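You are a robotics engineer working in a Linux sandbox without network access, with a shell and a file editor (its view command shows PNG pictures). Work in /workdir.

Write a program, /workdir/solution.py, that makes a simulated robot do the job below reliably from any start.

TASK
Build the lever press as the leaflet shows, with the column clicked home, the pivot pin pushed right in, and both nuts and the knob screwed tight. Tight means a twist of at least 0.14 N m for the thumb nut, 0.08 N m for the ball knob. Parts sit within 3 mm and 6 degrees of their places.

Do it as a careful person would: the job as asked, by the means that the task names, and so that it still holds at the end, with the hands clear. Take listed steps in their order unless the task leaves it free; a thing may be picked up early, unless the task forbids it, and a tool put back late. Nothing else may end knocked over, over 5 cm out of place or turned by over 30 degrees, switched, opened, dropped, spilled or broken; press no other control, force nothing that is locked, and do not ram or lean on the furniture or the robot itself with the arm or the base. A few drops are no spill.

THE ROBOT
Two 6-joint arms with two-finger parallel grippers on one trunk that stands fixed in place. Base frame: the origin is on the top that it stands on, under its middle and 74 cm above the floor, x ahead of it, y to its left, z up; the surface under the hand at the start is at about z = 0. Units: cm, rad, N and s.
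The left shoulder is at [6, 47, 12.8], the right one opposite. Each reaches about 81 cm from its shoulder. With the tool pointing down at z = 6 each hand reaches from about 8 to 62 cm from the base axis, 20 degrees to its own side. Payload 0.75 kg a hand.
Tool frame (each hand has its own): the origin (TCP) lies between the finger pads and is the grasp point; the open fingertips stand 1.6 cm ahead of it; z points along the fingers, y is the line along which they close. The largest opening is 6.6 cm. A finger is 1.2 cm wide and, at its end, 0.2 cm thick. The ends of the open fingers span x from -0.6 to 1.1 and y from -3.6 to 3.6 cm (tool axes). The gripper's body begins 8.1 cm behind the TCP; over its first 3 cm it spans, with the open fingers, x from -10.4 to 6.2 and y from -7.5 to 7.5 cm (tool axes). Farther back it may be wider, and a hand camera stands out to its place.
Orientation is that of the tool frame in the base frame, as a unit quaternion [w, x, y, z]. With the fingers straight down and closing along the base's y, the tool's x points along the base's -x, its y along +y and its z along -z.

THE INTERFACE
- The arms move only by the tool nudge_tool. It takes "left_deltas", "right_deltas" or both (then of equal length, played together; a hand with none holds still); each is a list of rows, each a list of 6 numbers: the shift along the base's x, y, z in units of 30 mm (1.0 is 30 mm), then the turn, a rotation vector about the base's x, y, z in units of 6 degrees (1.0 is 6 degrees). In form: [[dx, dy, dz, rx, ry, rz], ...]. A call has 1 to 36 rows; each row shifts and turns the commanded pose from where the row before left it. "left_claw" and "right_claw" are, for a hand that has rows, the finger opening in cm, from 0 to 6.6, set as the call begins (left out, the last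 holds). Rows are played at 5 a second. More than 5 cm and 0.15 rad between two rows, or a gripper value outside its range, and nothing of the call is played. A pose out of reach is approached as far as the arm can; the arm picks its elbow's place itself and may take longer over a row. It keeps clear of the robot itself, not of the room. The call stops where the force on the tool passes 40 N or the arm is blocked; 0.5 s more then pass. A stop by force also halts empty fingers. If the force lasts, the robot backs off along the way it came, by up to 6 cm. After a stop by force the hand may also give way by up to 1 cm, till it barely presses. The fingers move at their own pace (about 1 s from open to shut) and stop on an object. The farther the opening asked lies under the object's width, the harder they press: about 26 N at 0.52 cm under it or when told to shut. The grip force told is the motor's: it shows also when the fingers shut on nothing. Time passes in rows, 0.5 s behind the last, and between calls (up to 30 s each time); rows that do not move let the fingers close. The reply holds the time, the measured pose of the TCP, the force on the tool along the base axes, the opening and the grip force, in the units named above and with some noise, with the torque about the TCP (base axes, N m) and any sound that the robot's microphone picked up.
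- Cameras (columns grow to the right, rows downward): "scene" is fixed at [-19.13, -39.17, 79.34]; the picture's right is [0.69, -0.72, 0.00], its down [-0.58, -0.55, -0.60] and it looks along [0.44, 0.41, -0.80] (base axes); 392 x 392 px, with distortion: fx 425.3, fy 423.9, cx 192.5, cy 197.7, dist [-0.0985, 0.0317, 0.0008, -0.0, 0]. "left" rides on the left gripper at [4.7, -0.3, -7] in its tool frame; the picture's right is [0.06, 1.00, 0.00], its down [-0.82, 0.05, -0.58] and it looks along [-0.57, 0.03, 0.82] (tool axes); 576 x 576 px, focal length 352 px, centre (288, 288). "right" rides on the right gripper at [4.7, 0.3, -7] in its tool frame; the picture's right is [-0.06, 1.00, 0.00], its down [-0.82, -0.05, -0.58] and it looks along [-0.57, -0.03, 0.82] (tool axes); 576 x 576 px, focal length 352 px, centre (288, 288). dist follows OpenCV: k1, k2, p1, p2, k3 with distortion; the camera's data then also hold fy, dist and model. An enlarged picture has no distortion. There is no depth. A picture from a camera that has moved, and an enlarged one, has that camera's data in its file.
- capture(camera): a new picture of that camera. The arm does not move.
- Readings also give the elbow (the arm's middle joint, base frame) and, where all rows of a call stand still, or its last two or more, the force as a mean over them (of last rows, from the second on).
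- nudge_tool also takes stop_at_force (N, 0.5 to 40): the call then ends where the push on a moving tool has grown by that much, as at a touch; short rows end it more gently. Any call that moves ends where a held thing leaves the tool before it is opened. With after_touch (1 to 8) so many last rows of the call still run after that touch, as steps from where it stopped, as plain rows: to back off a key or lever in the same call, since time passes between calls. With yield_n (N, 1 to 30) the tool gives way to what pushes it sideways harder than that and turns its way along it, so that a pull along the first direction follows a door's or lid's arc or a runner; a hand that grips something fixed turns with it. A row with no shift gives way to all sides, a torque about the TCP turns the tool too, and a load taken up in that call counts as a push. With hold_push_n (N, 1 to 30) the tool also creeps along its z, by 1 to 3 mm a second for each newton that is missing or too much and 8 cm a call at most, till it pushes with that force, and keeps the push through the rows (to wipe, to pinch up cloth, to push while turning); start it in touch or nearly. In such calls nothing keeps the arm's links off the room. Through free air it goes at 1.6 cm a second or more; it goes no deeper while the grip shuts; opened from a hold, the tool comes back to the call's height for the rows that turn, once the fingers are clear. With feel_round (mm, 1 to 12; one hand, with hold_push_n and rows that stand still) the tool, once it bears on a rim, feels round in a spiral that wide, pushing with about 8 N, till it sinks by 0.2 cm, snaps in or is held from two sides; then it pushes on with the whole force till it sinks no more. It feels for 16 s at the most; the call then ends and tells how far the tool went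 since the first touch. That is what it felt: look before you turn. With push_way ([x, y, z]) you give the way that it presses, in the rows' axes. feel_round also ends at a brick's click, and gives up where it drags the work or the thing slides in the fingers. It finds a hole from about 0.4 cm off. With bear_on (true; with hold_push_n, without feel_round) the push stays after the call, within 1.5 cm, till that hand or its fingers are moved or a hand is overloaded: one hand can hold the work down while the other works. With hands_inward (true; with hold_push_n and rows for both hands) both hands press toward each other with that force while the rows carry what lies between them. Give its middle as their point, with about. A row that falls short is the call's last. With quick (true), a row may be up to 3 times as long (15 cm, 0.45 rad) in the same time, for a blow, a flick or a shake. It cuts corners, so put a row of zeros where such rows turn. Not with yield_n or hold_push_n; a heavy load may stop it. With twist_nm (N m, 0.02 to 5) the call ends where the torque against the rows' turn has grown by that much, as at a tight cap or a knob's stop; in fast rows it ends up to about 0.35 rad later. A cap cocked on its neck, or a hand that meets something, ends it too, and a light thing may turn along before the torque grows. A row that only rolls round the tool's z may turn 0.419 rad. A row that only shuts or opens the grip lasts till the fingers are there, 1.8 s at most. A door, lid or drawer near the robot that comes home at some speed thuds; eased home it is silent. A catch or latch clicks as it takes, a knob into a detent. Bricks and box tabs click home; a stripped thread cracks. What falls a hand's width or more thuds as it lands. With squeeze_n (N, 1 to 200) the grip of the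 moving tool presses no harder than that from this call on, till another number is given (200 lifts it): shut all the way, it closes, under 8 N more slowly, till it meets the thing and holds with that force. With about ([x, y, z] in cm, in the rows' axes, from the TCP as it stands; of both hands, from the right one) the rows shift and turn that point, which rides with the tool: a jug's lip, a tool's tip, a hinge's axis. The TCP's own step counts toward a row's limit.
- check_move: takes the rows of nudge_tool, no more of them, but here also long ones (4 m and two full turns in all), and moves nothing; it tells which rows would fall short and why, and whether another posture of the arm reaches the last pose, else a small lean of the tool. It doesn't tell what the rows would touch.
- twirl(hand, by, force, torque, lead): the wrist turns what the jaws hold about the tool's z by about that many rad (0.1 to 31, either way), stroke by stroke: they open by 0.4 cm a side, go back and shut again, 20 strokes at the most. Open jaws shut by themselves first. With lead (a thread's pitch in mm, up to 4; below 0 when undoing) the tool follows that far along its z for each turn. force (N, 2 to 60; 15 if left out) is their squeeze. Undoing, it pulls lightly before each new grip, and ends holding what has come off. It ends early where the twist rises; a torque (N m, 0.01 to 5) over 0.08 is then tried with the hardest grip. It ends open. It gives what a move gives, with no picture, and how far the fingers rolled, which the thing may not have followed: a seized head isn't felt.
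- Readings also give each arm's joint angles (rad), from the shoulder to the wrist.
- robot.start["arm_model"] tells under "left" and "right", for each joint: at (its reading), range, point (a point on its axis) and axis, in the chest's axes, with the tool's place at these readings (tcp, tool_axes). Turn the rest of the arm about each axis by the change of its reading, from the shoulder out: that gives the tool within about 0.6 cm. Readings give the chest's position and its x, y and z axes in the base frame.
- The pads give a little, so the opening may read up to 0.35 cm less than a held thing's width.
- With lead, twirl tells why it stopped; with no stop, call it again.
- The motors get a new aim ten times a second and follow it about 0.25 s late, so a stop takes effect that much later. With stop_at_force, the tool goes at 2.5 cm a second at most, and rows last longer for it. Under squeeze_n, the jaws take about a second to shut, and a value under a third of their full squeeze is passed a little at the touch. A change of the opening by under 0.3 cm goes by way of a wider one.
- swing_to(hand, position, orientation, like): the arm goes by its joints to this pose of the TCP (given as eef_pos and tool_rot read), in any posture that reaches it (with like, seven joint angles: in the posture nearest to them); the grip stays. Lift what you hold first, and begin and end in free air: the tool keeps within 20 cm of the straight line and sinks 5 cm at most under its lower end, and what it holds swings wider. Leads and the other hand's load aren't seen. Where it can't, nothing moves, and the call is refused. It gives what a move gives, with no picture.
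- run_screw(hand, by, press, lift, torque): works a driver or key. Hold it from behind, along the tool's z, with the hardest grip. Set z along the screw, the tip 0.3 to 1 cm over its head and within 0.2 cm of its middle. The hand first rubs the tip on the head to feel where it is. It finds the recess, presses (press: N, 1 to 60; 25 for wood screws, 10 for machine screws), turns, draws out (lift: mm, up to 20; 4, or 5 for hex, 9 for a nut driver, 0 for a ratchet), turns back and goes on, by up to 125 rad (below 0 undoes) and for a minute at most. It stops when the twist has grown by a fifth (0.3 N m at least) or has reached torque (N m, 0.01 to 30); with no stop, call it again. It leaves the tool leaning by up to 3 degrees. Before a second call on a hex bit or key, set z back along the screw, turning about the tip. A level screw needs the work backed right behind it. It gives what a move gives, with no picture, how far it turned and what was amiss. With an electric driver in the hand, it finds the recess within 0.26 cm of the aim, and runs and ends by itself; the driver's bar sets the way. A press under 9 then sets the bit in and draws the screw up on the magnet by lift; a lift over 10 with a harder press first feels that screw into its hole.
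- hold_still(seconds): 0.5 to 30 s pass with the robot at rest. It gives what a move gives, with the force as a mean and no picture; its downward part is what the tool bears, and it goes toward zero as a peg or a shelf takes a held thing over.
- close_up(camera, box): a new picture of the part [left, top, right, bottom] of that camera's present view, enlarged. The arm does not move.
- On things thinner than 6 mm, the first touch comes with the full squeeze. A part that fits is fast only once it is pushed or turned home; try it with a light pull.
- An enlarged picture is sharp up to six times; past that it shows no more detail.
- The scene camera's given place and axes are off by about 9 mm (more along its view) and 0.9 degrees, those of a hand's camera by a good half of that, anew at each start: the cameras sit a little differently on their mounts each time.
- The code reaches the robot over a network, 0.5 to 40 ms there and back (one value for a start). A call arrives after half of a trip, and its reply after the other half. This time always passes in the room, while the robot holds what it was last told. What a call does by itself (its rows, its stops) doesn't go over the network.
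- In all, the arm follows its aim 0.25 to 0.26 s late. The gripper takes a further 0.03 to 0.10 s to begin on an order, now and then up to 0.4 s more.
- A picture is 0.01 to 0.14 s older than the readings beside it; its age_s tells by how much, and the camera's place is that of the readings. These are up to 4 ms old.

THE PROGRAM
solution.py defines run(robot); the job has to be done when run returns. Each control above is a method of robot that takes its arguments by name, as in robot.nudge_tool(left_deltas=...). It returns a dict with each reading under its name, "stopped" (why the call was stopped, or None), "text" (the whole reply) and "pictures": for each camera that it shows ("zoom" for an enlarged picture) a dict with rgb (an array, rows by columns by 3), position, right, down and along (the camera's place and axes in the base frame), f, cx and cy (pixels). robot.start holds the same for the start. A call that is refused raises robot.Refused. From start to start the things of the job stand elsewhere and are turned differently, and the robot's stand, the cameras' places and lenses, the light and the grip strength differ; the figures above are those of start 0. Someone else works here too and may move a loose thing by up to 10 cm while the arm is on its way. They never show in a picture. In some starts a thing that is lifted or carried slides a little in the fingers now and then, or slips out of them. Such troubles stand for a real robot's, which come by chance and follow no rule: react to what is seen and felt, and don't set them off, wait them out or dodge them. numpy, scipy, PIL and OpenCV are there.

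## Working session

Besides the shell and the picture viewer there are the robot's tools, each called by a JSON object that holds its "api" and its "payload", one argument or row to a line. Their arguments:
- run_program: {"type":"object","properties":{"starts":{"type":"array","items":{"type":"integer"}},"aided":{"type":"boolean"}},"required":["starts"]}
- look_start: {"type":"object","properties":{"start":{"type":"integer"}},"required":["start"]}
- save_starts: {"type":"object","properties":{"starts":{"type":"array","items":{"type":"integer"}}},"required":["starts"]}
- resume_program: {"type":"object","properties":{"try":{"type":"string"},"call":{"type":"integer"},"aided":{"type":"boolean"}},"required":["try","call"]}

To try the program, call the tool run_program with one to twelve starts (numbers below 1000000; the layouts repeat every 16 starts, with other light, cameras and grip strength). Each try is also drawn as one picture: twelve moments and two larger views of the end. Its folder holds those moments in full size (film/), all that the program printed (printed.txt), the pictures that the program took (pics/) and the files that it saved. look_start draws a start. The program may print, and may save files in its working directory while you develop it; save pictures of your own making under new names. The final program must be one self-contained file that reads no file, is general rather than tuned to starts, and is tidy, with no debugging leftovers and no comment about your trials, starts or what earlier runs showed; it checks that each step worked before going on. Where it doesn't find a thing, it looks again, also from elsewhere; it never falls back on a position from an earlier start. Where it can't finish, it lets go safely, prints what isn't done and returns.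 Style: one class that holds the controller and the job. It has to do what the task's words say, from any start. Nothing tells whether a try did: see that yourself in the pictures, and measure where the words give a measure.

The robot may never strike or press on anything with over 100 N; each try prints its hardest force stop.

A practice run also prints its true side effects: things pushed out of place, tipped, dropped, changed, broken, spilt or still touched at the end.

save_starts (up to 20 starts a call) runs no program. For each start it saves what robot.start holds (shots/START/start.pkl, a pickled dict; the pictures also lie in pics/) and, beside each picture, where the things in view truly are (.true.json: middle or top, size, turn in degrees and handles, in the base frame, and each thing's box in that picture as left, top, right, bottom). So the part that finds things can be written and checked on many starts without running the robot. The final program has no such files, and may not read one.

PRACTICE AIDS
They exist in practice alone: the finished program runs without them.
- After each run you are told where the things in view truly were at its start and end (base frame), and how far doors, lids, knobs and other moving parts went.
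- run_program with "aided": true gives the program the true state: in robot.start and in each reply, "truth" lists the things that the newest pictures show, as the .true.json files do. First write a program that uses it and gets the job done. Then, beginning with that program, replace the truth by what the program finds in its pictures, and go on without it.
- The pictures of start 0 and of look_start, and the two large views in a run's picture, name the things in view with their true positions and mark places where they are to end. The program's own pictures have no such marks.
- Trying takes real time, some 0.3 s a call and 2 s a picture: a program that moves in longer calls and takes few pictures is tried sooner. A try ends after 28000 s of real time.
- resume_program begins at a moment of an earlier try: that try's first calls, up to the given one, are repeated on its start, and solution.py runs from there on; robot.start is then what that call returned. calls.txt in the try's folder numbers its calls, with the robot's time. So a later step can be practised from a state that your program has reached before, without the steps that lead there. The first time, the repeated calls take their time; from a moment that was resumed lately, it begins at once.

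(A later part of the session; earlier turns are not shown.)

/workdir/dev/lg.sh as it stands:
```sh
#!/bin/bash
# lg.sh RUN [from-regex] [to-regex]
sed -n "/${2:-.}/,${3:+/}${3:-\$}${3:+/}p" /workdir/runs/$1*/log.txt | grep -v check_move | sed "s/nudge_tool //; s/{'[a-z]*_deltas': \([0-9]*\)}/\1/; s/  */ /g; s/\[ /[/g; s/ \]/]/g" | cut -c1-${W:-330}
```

```bash
cd /workdir; cat dev/common.py dev/hk.py dev/full.py dev/tr.py dev/l.sh dev/s.sh dev/ed.py; python3 build.py hk
```

```text
import pickle,time,traceback,sys
np.set_printoptions(precision=2,suppress=True,linewidth=200)
T0=time.time()
LOG=open('log.txt','w')
def log(*a): print(*a,file=LOG,flush=True)
class Spy:
    def __init__(s,r): s.r=r;s.start=r.start;s.Refused=r.Refused;s.n=0;s.truth={};s.seen={};s.rel={}
    def watch(s,t):
        n=NAMES[t['name']]
        if n=='nut': return
        L=s.seen.setdefault(n,[]);c=np.array(t['centre']);k=min(L,key=lambda k:norm(k[0]-c),default=None)
        held=any(a.load and a.load.name==n and norm(a.tool[:3,3]-c)<60 for a in s.b.arms)
        if k is None or n=='nut' and len(L)<2 and norm(k[0]-c)>1: return L.append([c,s.n,held,t['yaw']])
        if norm(k[0]-c)>.7 and not held and not k[2]: log('  MOVED',n,f'#{k[1]}..{s.n}',k[0],k[3],'->',c,t['yaw'],'tilt',t['tilt'],'tools',*[a.tool[:3,3].round() for a in s.b.arms])
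        k[:]=c,s.n,held,t['yaw']
    def held(s,r):
        for a in s.b.arms:
            L=[t for t in r.get('truth') or [] if a.load and NAMES.get(t['name'])==a.load.name]
            if not a.load: s.rel.pop(a.name,0)
            if not L or a.name+'_joint angles' not in r: continue
            T=tool_at(a,np.delete(r[a.name+'_joint angles'],2));t=min(L,key=lambda t:norm(T[:3,3]-t['centre']));rel=carry(inv(T),t['centre']);old=s.rel.get(a.name)
            if old is not None and norm(rel-old)>.7 and not a.exit.any(): log('  SLIP',a.load.name,f'#{s.n}',rel-old,'tool',T[:3,3].round(),'at',t['centre'],'tilt',t['tilt'],'w',r[a.name+'_width'])
            s.rel[a.name]=rel
    def __getattr__(s,name):
        def call(**k):
            r=getattr(s.r,name)(**k);s.n+=1;s.held(r)
            for t in r.get('truth') or []:
                if t['name'] in NAMES: s.watch(t)
            for t in r.get('truth') or []:
                if t['name'] in NAMES: s.truth[NAMES[t['name']]]=[u for u in r['truth'] if u['name']==t['name']]
            extra=[l for l in r.get('text','').split('\n') if l.strip() and ('short' in l or 'reach' in l or not l.startswith(('left','right','t:','chest','truth','stops so far')))]
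            if name=='check_move' and 'fall short' in r['text'] and 'other arm' not in r['text']: log('   CHECK',r['text'][:140].replace('\n',' | '))
            if name not in('capture','close_up','check_move'):
                h=k.get('hand') or ('left' if 'left_deltas' in k else 'right')
                log(f'   #{s.n} {name} {h[0]} t={r["t"]:.0f}',{a:(len(b) if 'deltas' in a else b) for a,b in k.items() if a not in('hand','position','orientation','like') and 'claw' not in a},np.array(r[h+'_eef_pos']),'F',np.array(r[h+'_wrist_force']),'w',r[h+'_width'],round(r[h+'_gripper_force']),*(['Tz',r[h+'_ft_torque'][2]] if 'twist_nm' in k else []),' | '.join(extra).replace('; the commanded pose is now the measured one',''))
            return r
        return call
def pack(o,memo):
    if id(o) in memo: return memo[id(o)]
    if isinstance(o,Bag):
        for n in KINDS:
            if o is KINDS[n]: return ('@kind',n)
            if o is SHAPES[n]: return ('@shape',n)
        d=memo[id(o)]={'@bag':1};d.update({k:pack(v,memo) for k,v in vars(o).items()});return d
    if isinstance(o,list): return [pack(v,memo) for v in o]
    if isinstance(o,dict): return {k:pack(v,memo) for k,v in o.items()}
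    return o
def unpack(o,memo):
    if id(o) in memo: return memo[id(o)]
    if isinstance(o,tuple) and len(o)==2 and isinstance(o[0],str) and o[0] in('@kind','@shape'): return (KINDS if o[0]=='@kind' else SHAPES)[o[1]]
    if isinstance(o,dict) and '@bag' in o:
        b=memo[id(o)]=Bag();vars(b).update({k:unpack(v,memo) for k,v in o.items() if k!='@bag'});return b
    if isinstance(o,list): return [unpack(v,memo) for v in o]
    if isinstance(o,dict): return {k:unpack(v,memo) for k,v in o.items()}
    return o
class Dev(PressBuilder):
    def __init__(s,r,run=None,tag=None):
        import glob
        if run is None: super().__init__(Spy(r));pickle.dump(dict(r.start),open('start.pkl','wb'))
        else:
            super().__init__(Bag(start=pickle.load(open('/workdir/shots/0/start.pkl','rb'))));s.robot=Spy(r);d=glob.glob(f'/workdir/runs/{run}*')[0];s.restore(f'{d}/ck_{tag}.pkl')
            s.robot.n=int([l for l in open(d+'/log.txt') if l.startswith(f'CHECKPOINT {tag} ')][-1].split()[-1])
        s.robot.b=s
    def look(s,arm):
        v=super().look(arm)
        with open('looks.pkl','ab') as f: pickle.dump(dict(n=s.robot.n,h=arm.name,st={k:x for k,x in s.reply.items() if k not in('pictures','text','truth')},truth=[t for L in s.robot.truth.values() for t in L]),f)
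        return v
    def note(s,view,thing=None,fit=None,*rest):
        if isinstance(view,str): return log('  ',view,*[x for x in(thing,fit,*rest) if x is not None])
        a=view.arm;held=a.load is thing
        ref=inv(a.mount)@a.hold if held else inv(view.eye)@rest[0] if rest else inv(view.eye)@thing.pose if thing.pose is not None else fit.pose
        d=twist_of(inv(ref)@fit.pose)
        log(f'  fit#{s.robot.n}',thing.name,'held' if held else '','%.2f len %.0f'%(fit.score,fit.length),d[:3],d[3:]/DEG)
        view.im=draw(view,thing.shape,fit.pose,s.screens(view,thing),getattr(view,'im',None),1,(0,255,255) if held else (255,0,255))
        view.n=getattr(view,'n',s.robot.n);im=view.im.copy();cv2.putText(im,str(view.n),(5,25),0,.8,(255,0,0),2)
        cv2.imwrite(f'v{view.n:04d}.jpg',im[...,::-1])
    def adopt(s,t,f):
        super().adopt(t,f);c=carry(t.pose,t.shape.middle)
        for k in sorted(s.robot.truth.get(t.name,[]),key=lambda k:norm(k['centre']-c))[:1]: log('   found truly',k['centre'],'yaw',k['yaw'],'tilt',k['tilt'],'believed tilt %.0f'%(np.arccos(np.clip(t.pose[2,2],-1,1))/DEG))
    def drop(s,arm,rng):
        h=rng.uniform(0,12);a=rng.uniform(0,2*PI);s.rise(arm,h);t=arm.load
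        p=[np.clip(j,LOWEST,HIGHEST) for j in straight_line(arm,arm.tool,frame([3*np.cos(a),3*np.sin(a),2])@arm.tool@turn(rng.normal(0,.15,3)),1.0)]
        arm.claw=6.6;s.drive(arm,p+p[-1:]*6,free=False);log('   DROP',t.name,arm.tool[:3,3]);raise Setback('test drop')
    def save(s,tag):
        pickle.dump(pack({k:v for k,v in vars(s).items() if k not in('robot','reply','body') and not callable(v)},{}),open(f'ck_{tag}.pkl','wb'));log('CHECKPOINT',tag,'real %.0f cpu %.0f'%(time.time()-T0,time.process_time()),s.robot.n)
    def restore(s,path):
        lens=[a.lens for a in s.arms];seats=[t.seat for t in s.things];vars(s).update(unpack(pickle.load(open(path,'rb')),{}))
        for t,q in zip(s.things,seats): t.seat=q
        for a,l in zip(s.arms,lens): a.lens=l
    def tell(s,*names):
        for n in names:
            for t in s.robot.truth.get(n,[]): log('  TRUTH',n,*[v for k,v in t.items() if k not in('name','size')])
    def true(s,t):
        """truth of a thing relative to the true base: centre offset from its place, yaw, tilt"""
        L=s.robot.truth.get(t.name);B=s.robot.truth.get('base')
        if not L or not B: return ''
        B=B[0];G=frame([*B['centre'][:2],0],rot(Z*B['yaw']*DEG));P=frame();u=t
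        while u.kind.host: P=u.seat@P;u=s.named[u.kind.host]
        want=carry(P,t.shape.middle);k=min(L,key=lambda k:norm(carry(inv(G),k['centre'])-want))
        return f"TRUE {carry(inv(G),k['centre'])-want} yaw {wrap(k['yaw']-B['yaw'],360):.0f} tilt {k['tilt']} z {k['foot_top_z']} base {B['centre'][:2]} {B['yaw']:.0f} {B['tilt']}"
def run(robot):
    b=Dev(robot);b.survey();b.save('survey');L=b.named['lever'];b.finish=lambda m:None
    for t in b.parts: t.done=t.name in('plate','nut','nest','guard','lever','pin','knob')
    b.build();b.save('pre');enter=b.enter;rng=np.random.default_rng(int(abs(L.pose[0,3])*100))
    try:
        for k in range(5):
            err=np.array([[0,.25,-.25,.3,-.2][k],0,[0,0,0,.25,-.25][k]*rng.choice([-1,1])])
            def e(t,p):
                if t is L: p.give=inv(t.kind.lead)@frame(err*(len(t.tried)<2))@t.kind.lead
                return enter(t,p)
            b.enter=e;L.done=False;L.tried=[];log('   TRIAL',k,err);b.build()
        b.named['pin'].done=False;b.build()
    except Exception: log(traceback.format_exc());print('CRASH')
    b.save('end')
def run(robot):
    if not ARGS: b=Dev(robot);b.survey();b.save('survey')
    else: b=Dev(robot,*ARGS[0].split(':'))
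    try: b.build()
    except Exception: log(traceback.format_exc());print('CRASH')
    b.save('end')
# truth helpers; exec'd into a namespace that has the src modules
NAMES={'leaflet':'leaflet','press base':'base','die plate':'plate','thumb nut':'nut','brass nest':'nest','square column':'column','press head':'head','guide bush':'bush','return spring':'spring','steel ram':'ram','finger guard':'guard','wooden holder':'holder','red lever':'lever','pivot pin':'pin','ball knob':'knob'}
def true_pose(t):
    n=NAMES[t['name']];R=rot(Z*t['yaw']*DEG);c=np.array(t['centre'],float)
    if n=='leaflet': return frame([c[0],c[1],0],R@rot(Z*PI/2))
    if n=='pin': c[2]=.866 if c[2]<1 else c[2]
    else: c[2]=SHAPES[n].middle[2]+t['foot_top_z'][0]
    return frame(c-R@SHAPES[n].middle,R)
def all_truth(D):
    T={}
    for d in D:
        for t in d['truth']:
            if t['name'] in NAMES: T[t['name'],tuple(np.round(np.array(t['centre'][:2])/1.)) if 'nut' in t['name'] else 0]=(NAMES[t['name']],true_pose(t))
    return list(T.values())
def campose(p): return frame(p['position'],rot(rotvec(np.column_stack([p['right'],p['down'],p['along']]))))
def draw(view,shape,pose,screens=(),im=None,k=1,col=(255,0,255)):
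    if im is None: im=cv2.resize((255*(view.rgb/255.)**.7).astype(np.uint8),None,fx=k,fy=k,interpolation=cv2.INTER_CUBIC)
    l=outline(view,shape,pose,screens)
    for u in project(view,carry(pose,l.points)): cv2.circle(im,tuple((((u+.5)*k-.5)*16).astype(int).tolist()),16,col,-1,cv2.LINE_AA,4)
    return im
#!/bin/bash
/workdir/dev/lg.sh "$@" | grep -v "^ #.* [0-9]* $" | grep -v "MOVED nut.* 3.1\]" | sed 's/base \[[^]]*\] [-0-9]* //g'
#!/bin/bash
for r in "$@"; do echo "## $(basename /workdir/runs/$r*)"; /workdir/dev/l.sh $r "CHECKPOINT survey" | grep -E "${G:-MOVED|SLIP|SETBACK|SLID|found|slid|stopped|thud|crack|Error|CHECKPOINT end|refused}" | cut -c1-${W:-190} | head -${N:-30}; done
def sub(f,a,b,n=1):
    f=f if '/' in f else __import__('glob').glob(f'/workdir/src/{f}*')[0]
    s=open(f).read(); assert s.count(a)>=1,(f,a); assert n==0 or s.count(a)==1,('many',f,a); open(f,'w').write(s.replace(a,b))
def meth(f,name,new):
    """replace a whole method/function"""
    import re
    f=__import__('glob').glob(f'/workdir/src/{f}*')[0];s=open(f).read()
    m=re.search(r'^( *)def '+name+r'\(.*\n(?:(?:\1 +.*)?\n)*',s,re.M);assert m,name
    old=m.group(0);tail=old[len(old.rstrip('\n')):]
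    open(f,'w').write(s[:m.start()]+(new.strip('\n')+tail if new else '')+s[m.end():])
```

{"api": "run_program", "payload": {
  "starts": [16,27,29,30,24,21],
  "aided": true
}}

```text
start 16: the program ran to its end; ended at 2441 s after 1573 calls; force stops 1, the hardest at 40 N; side effects: none; picture: runs/058_start16/film.png
truly, at the start (base frame, cm): press base middle [24.8, 2.8, 1.9], turned 65.0 degrees; die plate middle [17.4, 36.9, 0.5], turned 162.0 degrees; brass nest middle [10.0, 11.2, 1.2], turned -175.0 degrees; press head middle [42.6, 33.4, 4.4], turned -74.0 degrees; guide bush middle [33.4, -14.0, 1.9], turned 13.0 degrees; return spring middle [17.1, -10.8, 1.1], turned 49.0 degrees; steel ram middle [24.3, -18.5, 5.2], turned -85.0 degrees; finger guard middle [24.7, -23.7, 3.4], turned -85.0 degrees; red lever middle [9.9, -14.9, 1.6], turned -61.0 degrees; pivot pin middle [25.1, -31.0, 0.9], turned -62.0 degrees; thumb nut middle [15.6, 26.9, 0.7], turned -116.0 degrees; square column middle [26.3, 26.1, 5.6], turned -47.0 degrees; ball knob middle [10.9, -30.5, 1.4], turned 51.0 degrees; wooden holder middle [24.5, -21.1, 1.5], turned -85.0 degrees; leaflet middle [49.6, 3.2, 13.3], turned -94.0 degrees
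truly, at the end (base frame, cm): press base middle [24.3, 0.4, 1.9], turned 58.0 degrees; die plate middle [17.4, 36.9, 0.5], turned 162.0 degrees; brass nest middle [10.0, 11.2, 1.2], turned -175.0 degrees; press head middle [22.8, -1.9, 14.8], turned 58.0 degrees; guide bush middle [24.5, 0.8, 12.2], turned 73.0 degrees; return spring middle [24.5, 0.9, 14.6], turned 177.0 degrees; steel ram middle [24.5, 0.8, 11.9], turned -110.0 degrees; finger guard middle [24.7, -23.8, 3.4], turned -84.0 degrees; red lever middle [27.7, 3.6, 3.2], turned 47.0 degrees; pivot pin middle [25.1, -31.0, 0.9], turned -62.0 degrees; thumb nut middle [15.6, 26.9, 0.7], turned -116.0 degrees; square column middle [21.1, -4.7, 7.0], turned 58.0 degrees; ball knob middle [10.9, -30.5, 1.4], turned 51.0 degrees; leaflet middle [49.6, 3.2, 13.3], turned -94.0 degrees; wooden holder middle [24.4, -21.2, 1.5], turned -84.0 degrees
Setback: the spring is not where it was.
Setback: the lever is not home.
Setback: the lever is not home.
Setback: there is no grip that takes the lever to its place.
Setback: there is no grip that takes the lever to its place.
Setback: there is no grip that takes the lever to its place.
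Setback: there is no grip that takes the lever to its place.
Setback: there is no grip that takes the lever to its place.
Setback: there is no grip that takes the lever to its place.
Setback: there is no grip that takes the lever to its place.
Setback: there is no grip that takes the lever to its place.
Setback: there is no grip that takes the lever to its place.
Setback: there is no grip that takes the lever to its place.
Setback: there is no grip that takes the lever to its place.
Setback: there is no grip that takes the lever to its place.
Setback: there is no grip that takes the lever to its place.
Setback: there is no grip that takes the lever to its place.
Setback: there is no grip that takes the lever to its place.
Setback: there is no grip that takes the lever to its place.
Setback: there is no grip that takes the lever to its place.
Setback: there is no grip that takes the lever to its place.
Setback: there is no grip that takes the lever to its place.
Setback: there is no grip that takes the lever to its place.
Setback: there is no grip that takes the lever to its place.
Setback: there is no grip that takes the lever to its place.
Setback: there is no grip that takes the lever to its place.
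Setback: there is no grip that takes the lever to its place.
Setback: there is no grip that takes the lever to its place.
Setback: there is no grip that takes the lever to its place.
Setback: there is no grip that takes the lever to its place.
Setback: there is no grip that takes the lever to its place.
Setback: there is no grip that takes the lever to its place.

start 27: the program ran to its end; ended at 978 s after 726 calls; force stops 0; side effects: none; picture: runs/058_start27/film.png
truly, at the start (base frame, cm): press base middle [22.9, -13.6, 1.9], turned 76.0 degrees; die plate middle [16.2, 17.5, 0.5], turned 138.0 degrees; brass nest middle [25.4, 32.4, 1.2], turned 22.0 degrees; press head middle [38.8, 15.9, 4.4], turned 129.0 degrees; guide bush middle [28.4, 3.9, 1.9], turned 91.0 degrees; return spring middle [37.0, -3.0, 1.1], turned 129.0 degrees; steel ram middle [41.6, -24.8, 5.2], turned -101.0 degrees; finger guard middle [40.6, -29.9, 3.4], turned -101.0 degrees; red lever middle [33.2, -21.0, 1.6], turned -90.0 degrees; pivot pin middle [17.3, -28.2, 0.9], turned -85.0 degrees; thumb nut middle [18.6, 31.3, 0.7], turned 117.0 degrees; thumb nut middle [34.1, 44.3, 0.7], turned -52.0 degrees; square column middle [40.4, 24.2, 5.6], turned -75.0 degrees; ball knob middle [19.3, -40.4, 1.4], turned -141.0 degrees; wooden holder middle [41.1, -27.3, 1.5], turned -101.0 degrees; leaflet middle [57.2, 9.3, 13.3], turned -91.0 degrees
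truly, at the end (base frame, cm): press base middle [22.9, -13.6, 1.9], turned 76.0 degrees; die plate middle [16.2, 17.5, 0.5], turned 138.0 degrees; brass nest middle [25.4, 32.4, 1.2], turned 22.0 degrees; press head middle [22.2, -16.2, 14.8], turned 76.0 degrees; guide bush middle [23.0, -13.1, 12.2], turned -55.0 degrees; return spring middle [22.9, -13.1, 14.6], turned -16.0 degrees; steel ram middle [22.9, -13.0, 11.9], turned 136.0 degrees; finger guard middle [40.5, -30.0, 3.4], turned -100.0 degrees; red lever middle [23.0, -12.5, 18.3], turned 76.0 degrees; pivot pin middle [22.7, -16.8, 18.0], turned 76.0 degrees; thumb nut middle [18.6, 31.3, 0.7], turned 117.0 degrees; thumb nut middle [34.1, 44.3, 0.7], turned -52.0 degrees; square column middle [21.4, -19.4, 7.0], turned -104.0 degrees; ball knob middle [19.3, -40.4, 1.4], turned -141.0 degrees; wooden holder middle [41.0, -27.5, 1.5], turned -100.0 degrees
Setback: the column is not home.
Setback: the lever has slid in the fingers.

start 29: the program ran to its end; ended at 3553 s after 2203 calls; force stops 2, the hardest at 40 N; side effects: pr lever was dropped, not set down; picture: runs/058_start29/film.png
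truly, at the start (base frame, cm): press base middle [25.4, 3.1, 1.9], turned 92.0 degrees; die plate middle [42.0, 10.6, 0.5], turned -156.0 degrees; brass nest middle [33.3, 33.2, 1.2], turned 108.0 degrees; press head middle [51.7, 37.5, 4.4], turned 79.0 degrees; guide bush middle [28.5, -47.0, 1.9], turned -72.0 degrees; return spring middle [14.6, -25.9, 1.1], turned 69.0 degrees; steel ram middle [36.6, -8.4, 5.2], turned -76.0 degrees; finger guard middle [37.9, -13.5, 3.4], turned -76.0 degrees; red lever middle [26.2, -15.3, 1.6], turned 130.0 degrees; pivot pin middle [35.3, -32.8, 0.9], turned -107.0 degrees; thumb nut middle [34.0, 19.2, 0.7], turned -39.0 degrees; thumb nut middle [19.2, 38.6, 0.7], turned -96.0 degrees; square column middle [54.8, 23.5, 5.6], turned -99.0 degrees; ball knob middle [28.1, -37.1, 1.4], turned -53.0 degrees; wooden holder middle [37.3, -10.9, 1.5], turned -76.0 degrees; leaflet middle [59.0, -1.6, 13.3], turned -94.0 degrees
truly, at the end (base frame, cm): press base middle [16.2, 0.2, 1.9], turned 63.0 degrees; die plate middle [42.0, 10.6, 0.5], turned -156.0 degrees; brass nest middle [33.3, 33.2, 1.2], turned 108.0 degrees; press head middle [14.9, -2.1, 14.8], turned 63.0 degrees; guide bush middle [16.4, 0.8, 12.2], turned 167.0 degrees; return spring middle [16.4, 0.9, 14.6], turned -100.0 degrees; steel ram middle [16.4, 0.8, 11.9], turned -53.0 degrees; finger guard middle [37.9, -13.5, 3.4], turned -75.0 degrees; red lever middle [16.7, 1.3, 18.3], turned 62.0 degrees; pivot pin middle [15.4, -2.9, 18.0], turned 63.0 degrees; thumb nut middle [34.0, 19.2, 0.7], turned -39.0 degrees; thumb nut middle [19.2, 38.6, 0.7], turned -96.0 degrees; square column middle [13.4, -5.1, 7.0], turned -117.0 degrees; ball knob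 middle [28.1, -37.1, 1.4], turned -53.0 degrees; wooden holder middle [37.2, -11.0, 1.5], turned -75.0 degrees
Setback: the lever is not home.
Setback: the lever is not where it was.
Setback: the lever is not where it was.
Setback: the lever is not home.
Setback: the lever is not home.
Setback: the lever slipped out of the fingers.
Setback: the lever slipped out of the fingers.
Setback: the lever would not go in.
Setback: the lever is not home.
Setback: the lever is not home.

start 30: the program ran to its end; ended at 828 s after 683 calls; force stops 0; side effects: none; picture: runs/058_start30/film.png
truly, at the start (base frame, cm): press base middle [15.7, -0.8, 1.9], turned -110.0 degrees; die plate middle [5.0, 23.1, 0.5], turned 88.0 degrees; brass nest middle [33.1, 5.7, 1.2], turned -58.0 degrees; press head middle [18.5, 41.1, 4.4], turned 39.0 degrees; guide bush middle [7.6, -21.2, 1.9], turned -52.0 degrees; return spring middle [17.5, -22.7, 1.1], turned -38.0 degrees; steel ram middle [32.9, -28.8, 5.2], turned -60.0 degrees; finger guard middle [35.5, -33.3, 3.4], turned -60.0 degrees; red lever middle [37.2, -8.4, 1.6], turned 154.0 degrees; pivot pin middle [12.1, -35.3, 0.9], turned -119.0 degrees; thumb nut middle [16.9, 19.5, 0.7], turned 35.0 degrees; thumb nut middle [21.9, 33.3, 0.7], turned 153.0 degrees; square column middle [37.1, 16.7, 5.6], turned -57.0 degrees; ball knob middle [20.6, -39.8, 1.4], turned -175.0 degrees; wooden holder middle [34.2, -31.0, 1.5], turned -60.0 degrees; leaflet middle [56.4, -2.8, 13.3], turned -90.0 degrees
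truly, at the end (base frame, cm): press base middle [15.7, -0.9, 1.9], turned -110.0 degrees; die plate middle [5.0, 23.1, 0.5], turned 88.0 degrees; brass nest middle [33.1, 5.7, 1.2], turned -58.0 degrees; press head middle [16.7, 1.6, 14.8], turned -110.0 degrees; guide bush middle [15.5, -1.4, 12.2], turned -59.0 degrees; return spring middle [15.5, -1.4, 14.6], turned -24.0 degrees; steel ram middle [15.6, -1.4, 11.9], turned -19.0 degrees; finger guard middle [35.5, -33.3, 3.4], turned -59.0 degrees; red lever middle [15.4, -2.0, 18.3], turned -110.0 degrees; pivot pin middle [16.1, 2.3, 18.0], turned -110.0 degrees; thumb nut middle [16.9, 19.5, 0.7], turned 35.0 degrees; thumb nut middle [21.9, 33.3, 0.7], turned 153.0 degrees; square column middle [17.8, 4.7, 7.0], turned -110.0 degrees; ball knob middle [20.6, -39.8, 1.4], turned -175.0 degrees; wooden holder middle [34.1, -31.1, 1.5], turned -59.0 degrees; leaflet middle [56.4, -2.8, 13.3], turned -90.0 degrees

start 24: the program ran to its end; ended at 20471 s after 12681 calls; force stops 12, the hardest at 54 N; side effects: pr base on the floor; pr column on the floor; pr head on the floor; pr bush on the floor; pr ram on the floor; picture: runs/058_start24/film.png
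truly, at the start (base frame, cm): press base middle [24.8, -3.5, 1.9], turned -140.0 degrees; die plate middle [2.9, 8.7, 0.5], turned -82.0 degrees; brass nest middle [25.8, 11.7, 1.2], turned -42.0 degrees; press head middle [44.5, 26.4, 4.4], turned 67.0 degrees; return spring middle [39.8, -29.2, 1.1], turned 167.0 degrees; steel ram middle [34.4, -18.3, 5.2], turned -84.0 degrees; finger guard middle [34.9, -23.4, 3.4], turned -84.0 degrees; red lever middle [21.9, -23.7, 1.6], turned -136.0 degrees; pivot pin middle [8.7, -30.2, 0.9], turned -73.0 degrees; thumb nut middle [12.2, 30.8, 0.7], turned -29.0 degrees; thumb nut middle [8.8, 35.6, 0.7], turned -19.0 degrees; square column middle [27.2, 21.6, 5.6], turned -48.0 degrees; ball knob middle [22.4, -36.2, 1.4], turned 164.0 degrees; wooden holder middle [34.7, -20.9, 1.5], turned -84.0 degrees; leaflet middle [55.1, -4.5, 13.3], turned -89.0 degrees
truly, at the end (base frame, cm): press base middle [-14.2, -26.0, -72.1], turned -88.0 degrees; die plate middle [2.9, 8.7, 0.5], turned -82.0 degrees; brass nest middle [25.8, 11.7, 1.2], turned -42.0 degrees; press head middle [-29.4, -10.5, -72.4], turned 146.0 degrees; finger guard middle [34.9, -23.4, 3.4], turned -84.0 degrees; red lever middle [21.9, -23.7, 1.6], turned -136.0 degrees; pivot pin middle [8.7, -30.2, 0.9], turned -73.0 degrees; thumb nut middle [12.2, 30.8, 0.7], turned -29.0 degrees; thumb nut middle [8.8, 35.6, 0.7], turned -19.0 degrees; square column middle [-14.4, -20.1, -67.0], turned -88.0 degrees; ball knob middle [22.4, -36.2, 1.4], turned 164.0 degrees; wooden holder middle [34.6, -20.9, 1.5], turned -84.0 degrees
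etback: the base is nowhere to be seen.
Setback: the base is nowhere to be seen.
Setback: the base is nowhere to be seen.
Setback: the base is nowhere to be seen.
Setback: the base is nowhere to be seen.
Setback: the base is nowhere to be seen.
Setback: the base is nowhere to be seen.
Setback: the base is nowhere to be seen.
Setback: the base is nowhere to be seen.
Setback: the base is nowhere to be seen.
Setback: the base is nowhere to be seen.
Setback: the base is nowhere to be seen.
Setback: the base is nowhere to be seen.
Setback: the base is nowhere to be seen.
Setback: the base is nowhere to be seen.
Setback: the base is nowhere to be seen.
Setback: the base is nowhere to be seen.
Setback: the base is nowhere to be seen.
Setback: the base is nowhere to be seen.
Setback: the base is nowhere to be seen.
Setback: the base is nowhere to be seen.
Setback: the base is nowhere to be seen.
Setback: the base is nowhere to be seen.
Setback: the base is nowhere to be seen.
Setback: the base is nowhere to be seen.
Setback: the base is nowhere to be seen.
Setback: the base is nowhere to be seen.
Setback: the base is nowhere to be seen.
Setback: the base is nowhere to be seen.
Setback: the base is nowhere to be seen.
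Setback: the base is nowhere to be seen.
Setback: the base is nowhere to be seen.
Setback: the base is nowhere to be seen.
Setback: the base is nowhere to be seen.
Setback: the base is nowhere to be seen.
Setback: the base is nowhere to be seen.
Setback: the base is nowhere to be seen.
Setback: the base is nowhere to be seen.
Setback: the base is nowhere to be seen.
Setback: the base is nowhere to be seen.
Setback: the base is nowhere to be seen.
Setback: the base is nowhere to be seen.
Setback: the base is nowhere to be seen.
Setback: the base is nowhere to be seen.
Setback: the base is nowhere to be seen.
Setback: the base is nowhere to be seen.
Setback: the base is nowhere to be seen.
Setback: the base is nowhere to be seen.
Setback: the base is nowhere to be seen.
Setback: the base is nowhere to be seen.
Setback: the base is nowhere to be seen.
Setback: the base is nowhere to be seen.
Setback: the base is nowhere to be seen.
Setback: the base is nowhere to be seen.
Setback: the base is nowhere to be seen.
Setback: the base is nowhere to be seen.
Setback: the base is nowhere to be seen.
Setback: the base is nowhere to be seen.
Setback: the base is nowhere to be seen.
Setback: the base is nowhere to be seen.
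Setback: the base is nowhere to be seen.

start 21: the program ran to its end; ended at 2032 s after 1456 calls; force stops 0; side effects: none; picture: runs/058_start21/film.png
truly, at the start (base frame, cm): press base middle [30.0, 0.0, 1.9], turned 142.0 degrees; die plate middle [37.6, 41.4, 0.5], turned 46.0 degrees; brass nest middle [44.8, 30.8, 1.2], turned -108.0 degrees; press head middle [31.3, 13.3, 4.4], turned 4.0 degrees; guide bush middle [10.3, -29.8, 1.9], turned 36.0 degrees; return spring middle [21.1, -41.5, 1.1], turned 50.0 degrees; steel ram middle [35.0, -15.5, 5.2], turned -85.0 degrees; finger guard middle [35.5, -20.7, 3.4], turned -85.0 degrees; red lever middle [28.6, -23.9, 1.6], turned -85.0 degrees; pivot pin middle [21.3, -19.5, 0.9], turned -98.0 degrees; thumb nut middle [9.7, 24.2, 0.7], turned 46.0 degrees; thumb nut middle [21.6, 43.5, 0.7], turned -39.0 degrees; square column middle [27.2, 30.5, 5.6], turned -58.0 degrees; ball knob middle [4.7, -31.7, 1.4], turned 118.0 degrees; wooden holder middle [35.3, -18.1, 1.5], turned -85.0 degrees; leaflet middle [54.2, -0.9, 13.3], turned -88.0 degrees
truly, at the end (base frame, cm): press base middle [18.9, -2.5, 1.9], turned 138.0 degrees; die plate middle [37.6, 41.4, 0.5], turned 46.0 degrees; brass nest middle [44.8, 30.8, 1.2], turned -108.0 degrees; press head middle [20.9, -4.3, 14.8], turned 138.0 degrees; guide bush middle [18.5, -2.1, 12.2], turned -83.0 degrees; return spring middle [18.4, -2.1, 14.6], turned -20.0 degrees; steel ram middle [18.5, -2.2, 11.9], turned -130.0 degrees; finger guard middle [35.5, -20.7, 3.4], turned -85.0 degrees; red lever middle [3.6, 8.4, 0.6], turned -46.0 degrees; pivot pin middle [21.3, -19.5, 0.9], turned -98.0 degrees; thumb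 nut middle [9.7, 24.2, 0.7], turned 46.0 degrees; thumb nut middle [21.6, 43.5, 0.7], turned -39.0 degrees; square column middle [23.4, -6.5, 7.0], turned 138.0 degrees; ball knob middle [4.7, -31.7, 1.4], turned 118.0 degrees; wooden holder middle [35.2, -18.1, 1.5], turned -85.0 degrees; blue carton middle [17.0, -75.0, 1.7], turned 7.0 degrees
Setback: the lever is not home.
Setback: there is no grip that takes the lever to its place.
Setback: there is no grip that takes the lever to its place.
Setback: there is no grip that takes the lever to its place.
Setback: there is no grip that takes the lever to its place.
Setback: there is no grip that takes the lever to its place.
Setback: there is no grip that takes the lever to its place.
Setback: there is no grip that takes the lever to its place.
Setback: there is no grip that takes the lever to its place.
Setback: there is no grip that takes the lever to its place.
Setback: there is no grip that takes the lever to its place.
Setback: there is no grip that takes the lever to its place.
Setback: there is no grip that takes the lever to its place.
Setback: there is no grip that takes the lever to its place.
Setback: there is no grip that takes the lever to its place.
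Setback: there is no grip that takes the lever to its place.
Setback: there is no grip that takes the lever to its place.
Setback: there is no grip that takes the lever to its place.
Setback: there is no grip that takes the lever to its place.
Setback: there is no grip that takes the lever to its place.
Setback: there is no grip that takes the lever to its place.
Setback: there is no grip that takes the lever to its place.
Setback: there is no grip that takes the lever to its place.
Setback: there is no grip that takes the lever to its place.
Setback: there is no grip that takes the lever to its place.
Setback: there is no grip that takes the lever to its place.
Setback: there is no grip that takes the lever to its place.
Setback: there is no grip that takes the lever to its place.
Setback: there is no grip that takes the lever to its place.
Setback: there is no grip that takes the lever to its place.
Setback: there is no grip that takes the lever to its place.
Setback: there is no grip that takes the lever to its place.
Setback: there is no grip that takes the lever to its place.
Setback: there is no grip that takes the lever to its place.
Setback: there is no grip that takes the lever to its place.
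Setback: there is no grip that takes the lever to its place.
Setback: there is no grip that takes the lever to its place.
Setback: there is no grip that takes the lever to its place.
Setback: there is no grip that takes the lever to its place.
Setback: there is no grip that takes the lever to its place.
```

```bash
cd /workdir; dev/l.sh 058_start24 "CHECKPOINT survey" | grep -E "=====|MOVED|SLIP|SETBACK|SLID|found|slid|stopped|thud|crack|Error|CHECKPOINT|refused" | cut -c1-220 | head -60
```

```text
CHECKPOINT survey real 86 cpu 20 48
 slid 3 [0.28 0.15 0.04] 0.9775800394768651
 ===== column left 0.4 (0, 0) False False
CHECKPOINT column real 248 cpu 67 114
 ===== head left 4.0 (0, -8) False False
CHECKPOINT head real 282 cpu 68 156
 ===== bush right 4.8 (0, 0) False False
CHECKPOINT bush real 311 cpu 73 193
 ===== spring right 2.8 (0, -8) False False
CHECKPOINT spring real 349 cpu 78 247
 ===== ram right 1.1 (0, -8) False False
 MOVED spring #285..286 [16.3 -4.6 14.6] 137.0 -> [1.2 13.4 1.] 21.0 tilt 90 tools [22. 38. 27.] [16. -5. 24.]
 MOVED ram #285..286 [16.4 -4.6 18.8] -87.0 -> [2.9 -18.6 0.8] -42.0 tilt 86 tools [22. 38. 27.] [16. -5. 24.]
 #286 r t=432 4 [16.21 -4.17 23.76] F [2.2 8.3 1.3] w 3.58 0 heard: thud
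 SETBACK the ram is not home
 ===== ram right 1.9 (0, -16) False True
 SETBACK the ram is not where it was
 found base 0.69 [16.56 -4.14 1.9] [-0. -0. 1.]
 found truly [16.7, -4.3, 1.9] yaw -132.0 tilt 0 believed tilt 0
 ===== ram right 2.1 (0, -8) False True
 SETBACK the ram is not where it was
 found base 0.68 [16.55 -4.26 1.9] [-0. -0. 1.]
 found truly [16.7, -4.3, 1.9] yaw -132.0 tilt 0 believed tilt 0
 ===== ram right 2.6 (0, -16) False True
 SETBACK the ram is not where it was
 found base 0.69 [16.56 -4.16 1.9] [-0. -0. 1.]
 found truly [16.7, -4.3, 1.9] yaw -132.0 tilt 0 believed tilt 0
 ===== ram right 2.9 (0, -8) False True
 SETBACK the ram is not where it was
 found base 0.69 [16.52 -4.16 1.9] [-0. -0. 1.]
 found truly [16.7, -4.3, 1.9] yaw -132.0 tilt 0 believed tilt 0
 ===== ram right 3.0 (0, 0) False True
 SETBACK the ram is not where it was
 found base 0.69 [16.57 -4.17 1.9] [-0. 0. 1.]
 found truly [16.7, -4.3, 1.9] yaw -132.0 tilt 0 believed tilt 0
 ===== ram right 3.4 (0, -16) False True
 SETBACK the ram is not where it was
 found base 0.65 [16.56 -4.19 1.9] [-0. -0. 1.]
 found truly [16.7, -4.3, 1.9] yaw -132.0 tilt 0 believed tilt 0
 ===== ram right 3.3 (0, 0) False True
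 SETBACK the ram is not where it was
 found base 0.69 [16.54 -4.12 1.9] [-0. 0. 1.]
 found truly [16.7, -4.3, 1.9] yaw -132.0 tilt 0 believed tilt 0
 ===== ram right 3.4 (0, -8) False True
 SETBACK the ram is not where it was
 found base 0.69 [16.6 -4.28 1.9] [-0. -0. 1.]
 found truly [16.7, -4.3, 1.9] yaw -132.0 tilt 0 believed tilt 0
 ===== ram right 4.0 (0, -16) False True
 SETBACK the ram is not where it was
 found base 0.69 [16.6 -4.31 1.9] [-0. -0. 1.]
 found truly [16.7, -4.3, 1.9] yaw -132.0 tilt 0 believed tilt 1
CHECKPOINT pre real 613 cpu 122 655
 ===== ram right 4.2 (0, 0) False True
 SETBACK the ram is not where it was
 found base 0.64 [16.54 -4.21 1.96] [-0. -0. 0.99]
 found truly [16.7, -4.3, 1.9] yaw -132.0 tilt 0 believed tilt 7
 found ram 0.61 [2.84 -18.69 0.83] [-1. -0. 0.07]
 found truly [2.9, -18.6, 0.8] yaw -42.0 tilt 86 believed tilt 86
 found base 0.69 [16.57 -4.14 1.9] [-0. -0. 1.]
 found truly [16.7, -4.3, 1.9] yaw -132.0 tilt 0 believed tilt 0
```

View /workdir/runs/058_start24/film.png

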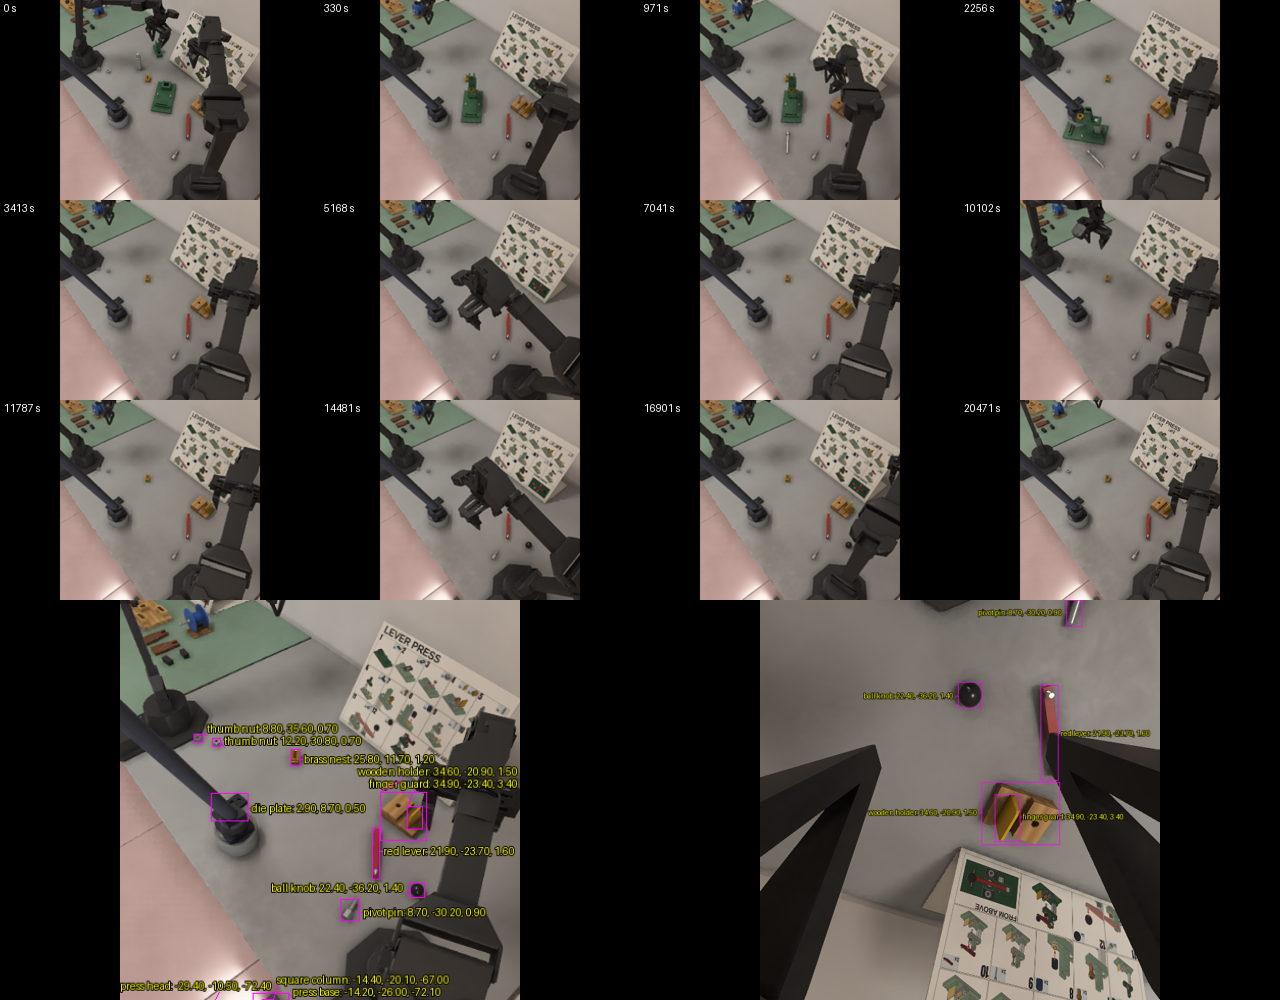

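```bash
cd /workdir; dev/lg.sh 058_start24 "===== ram right 1.1" "===== ram right 2.1" | cut -c1-230 | head -75
```

```text
 ===== ram right 1.1 (0, -8) False False
 #248 r t=386 2 [18.8 -9.31 18.04] F [-1.3 2.1 -0.1] w 3.68 0 
 #250 r t=389 14 [33.82 -18.49 15.46] F [-0.1 -0.5 5.1] w 3.68 0 
 fit#251 ram 0.54 len 14 [-0.08 0.02 -0.23] [-0.34 0.19 0.09]
 #252 r t=390 3 [34.01 -18.3 14.12] F [0.1 1.8 6.4] w 3.68 0 
 #253 r t=392 5 [34.38 -17.92 12.31] F [0.3 1.4 6.8] w 3.68 0 
 fit#254 ram 0.72 len 14 [-0.01 -0. 0.09] [0.24 -0.03 -0.]
 #255 r t=393 3 [35.08 -18.47 14.06] F [1.4 0.9 -8.5] w 3.68 0 
 #256 swing_to r t=394 {} [34.26 -17.95 12.42] F [2.2 0.6 6.2] w 3.68 0 
 #257 r t=395 6 [34.37 -17.75 10.33] F [1.8 -0.7 5.6] w 3.68 0 
 fit#258 ram 0.76 len 14 [0.04 0.02 0.05] [0.2 0.12 -0.]
 #259 r t=397 4 [34.36 -17.74 10.28] F [2.9 1. 8.] w 2.13 21 
 took [-0.09 0.1 -0.21] 2.13
 #260 r t=399 7 [34.32 -17.68 14.7] F [1.3 -0.1 -10.3] w 2.13 21 
 fit#261 ram held 0.72 len 16 [-0.16 0.03 -0.02] [0.24 0.97 -0.02]
 #263 r t=402 14 [18.46 -6.02 27.65] F [-4.1 -16. -10.9] w 2.13 20 
 fit#264 ram held 0.70 len 16 [0.01 0.02 0.01] [0.16 -0.13 0.01]
 fit#264 head 0.70 len 46 [-0.03 -0.03 -0.06] [0.08 0.29 0.53]
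 #265 r t=404 5 [16.1 -3.93 27.44] F [-3.4 -16.9 -11.1] w 2.13 20 
 #266 r t=405 5 [16.02 -3.97 25.93] F [3.6 17.9 7.] w 2.13 21 
 fit#267 ram held 0.70 len 16 [0.01 0.01 0.01] [0.03 -0.13 0.02]
 fit#267 head 0.65 len 27 [0.01 0.03 -0.02] [-0.27 -0.13 -0.69]
 #268 r t=407 3 [17.14 -4.21 26.95] F [-4.1 -17.3 -10.4] w 2.13 21 
 #269 swing_to r t=407 {} [16.02 -3.88 25.8] F [2.9 18.4 7.7] w 2.13 21 
 #270 r t=408 3 [17.13 -4.13 27.1] F [-5.3 -15.6 -11.3] w 2.13 20 
 #271 swing_to r t=409 {} [16.09 -3.88 25.86] F [3.9 18.7 7.9] w 2.13 21 
 #272 r t=410 3 [17.13 -4.34 27.01] F [-4. -16.8 -11.6] w 2.13 21 
 #273 swing_to r t=411 {} [16.09 -3.89 25.87] F [5. 18.7 8.2] w 2.13 21 
 settled [0.03 0.01 8.92] TRUE [-0.08 -0.16 8.8] yaw 45 tilt 1 z [16.0, 25.6] base [16.7, -4.3] -132 0
 #274 r t=413 6 [15.93 -4. 24.86] F [2.5 18.8 7.5] w 2.13 21 
 entered [-0.22 -0.08 7.91] TRUE [0.12 -0.25 7.8] yaw 45 tilt 0 z [15.0, 24.6] base [16.7, -4.3] -132 0
 entered [-0.22 -0.08 7.91] TRUE [0.12 -0.25 7.8] yaw 45 tilt 0 z [15.0, 24.6] base [16.7, -4.3] -132 0
 fit#275 ram held 0.69 len 15 [0. 0.31 -0.] [2.1 -0.01 0.06]
 entered [-0.43 -0.31 7.91] TRUE [0.12 -0.25 7.8] yaw 45 tilt 0 z [15.0, 24.6] base [16.7, -4.3] -132 0
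 #276 r t=415 6 [16.1 -4.18 23.84] F [4.1 14.9 9.9] w 2.13 21 
 left [0.02 -0.19 6.85] TRUE [-0.08 -0.02 6.8] yaw 45 tilt 3 z [13.9, 23.7] base [16.7, -4.3] -132 0
 #277 r t=419 17 [16.09 -4.17 23.83] F [1.4 6.1 10.7] w 2.13 21 
 fit#278 ram held 0.71 len 15 [0.02 0.05 0.01] [0.3 -0.13 -0.01]
 wiggled [0.01 -0.18 6.85] TRUE [-0.08 -0.02 6.8] yaw 45 tilt 3 z [13.9, 23.7] base [16.7, -4.3] -132 0
 #279 r t=420 5 [16.15 -4.16 23.82] F [1.2 9.3 19.9] w 2.13 21 
 left [0.07 -0.18 6.82] TRUE [-0.08 -0.02 6.8] yaw 45 tilt 2 z [13.9, 23.6] base [16.7, -4.3] -132 0
 #280 r t=424 17 [16.09 -4.17 23.79] F [-1.3 -5.8 5.7] w 2.13 20 
 fit#281 ram held 0.71 len 15 [0.01 0.09 0.04] [0.62 0.12 -0.02]
 wiggled [0.01 -0.19 6.8] TRUE [-0.08 -0.02 6.8] yaw 45 tilt 3 z [13.9, 23.6] base [16.7, -4.3] -132 0
 #282 r t=426 5 [16.11 -4.21 23.79] F [1. 10.3 20.1] w 2.13 20 
 left [0.03 -0.23 6.79] TRUE [-0.08 -0.02 6.8] yaw 45 tilt 3 z [13.9, 23.6] base [16.7, -4.3] -132 0
 #283 r t=430 17 [16.17 -4.13 23.74] F [-0.9 -1.3 10.5] w 2.13 21 
 fit#284 ram held 0.70 len 15 [0.04 0.07 0.03] [0.6 -0.38 0.03]
 wiggled [0.09 -0.14 6.75] TRUE [-0.08 -0.02 6.8] yaw 45 tilt 2 z [13.9, 23.6] base [16.7, -4.3] -132 0
 #285 r t=430 2 [16.18 -4.15 23.75] F [1.4 15. 7.1] w 2.13 21 
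 MOVED spring #285..286 [16.3 -4.6 14.6] 137.0 -> [1.2 13.4 1.] 21.0 tilt 90 tools [22. 38. 27.] [16. -5. 24.]
 MOVED ram #285..286 [16.4 -4.6 18.8] -87.0 -> [2.9 -18.6 0.8] -42.0 tilt 86 tools [22. 38. 27.] [16. -5. 24.]
 #286 r t=432 4 [16.21 -4.17 23.76] F [2.2 8.3 1.3] w 3.58 0 heard: thud
 #287 r t=434 9 [15.66 -4.95 28.36] F [0.2 -2. -8.4] w 3.58 0 
 #289 r t=438 16 [15.78 -11.86 17.07] F [2.3 13.2 3.7] w 3.58 0 
 #290 r t=440 2 [15.78 -11.88 17.07] F [1. 7.4 -1.4] w 6.58 0 
 fit#291 head 0.72 len 64 [-0.05 0.01 0.07] [0.22 0.51 -0.08]
 fit#291 ram 0.54 len 18 [-0.03 0.05 4.3] [2.88 -4.4 -0.02]
 #293 r t=444 17 [22.52 -8.44 16.96] F [-9.1 -12.9 -6.] w 6.58 0 
 fit#294 head 0.73 len 62 [-0.07 0.13 0.1] [0.48 1.14 -1.25]
 fit#294 ram 0.34 len 13 [0.03 -0.03 0.06] [-1.45 0.03 0.01]
 #298 r t=452 36 [9.02 -7.41 16.97] F [-0.7 3. 5.7] w 6.58 0 
 fit#299 head 0.72 len 56 [0.03 -0.03 0.04] [-0.41 0.35 0.27]
 fit#299 ram 0.42 len 15 [0.02 -0.01 3.51] [-1.52 1.86 0.05]
 gap [4.3 inf 3.51] TRUE [19.36 -0.69 -11.2] yaw 90 tilt 86 z [-1.0, 2.6] base [16.7, -4.3] -132 0
 SETBACK the ram is not home
 #300 swing_to l t=453 {} [22.1 37.39 27.06] F [-1.8 -0.5 -3.] w 6.59 0 
 #301 l t=454 2 [22.1 37.39 27.08] F [-2.3 -0.3 -2.2] w 6.59 0 
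 #302 l t=455 2 [22.12 37.47 27.08] F [-4.1 -0.3 -6.9] w 6.59 0 
 #303 swing_to r t=456 {} [9. -7.43 16.82] F [-0.8 4.5 1.] w 6.58 0 
 #304 r t=457 2 [9.01 -7.43 16.82] F [-1.8 3.2 1.] w 6.58 0 
 #305 r t=459 7 [8.25 -7.76 19.72] F [0.9 3.1 -8.4] w 6.58 0 
 #306 r t=461 7 [8.2 -7.73 25.69] F [0.3 0.3 -7.9] w 6.58 0 
 ===== ram right 1.9 (0, -16) False True
 #307 r t=464 2 [8.15 -7.78 25.81] F [-0.1 -0.5 -8.2] w 3.69 0 
```

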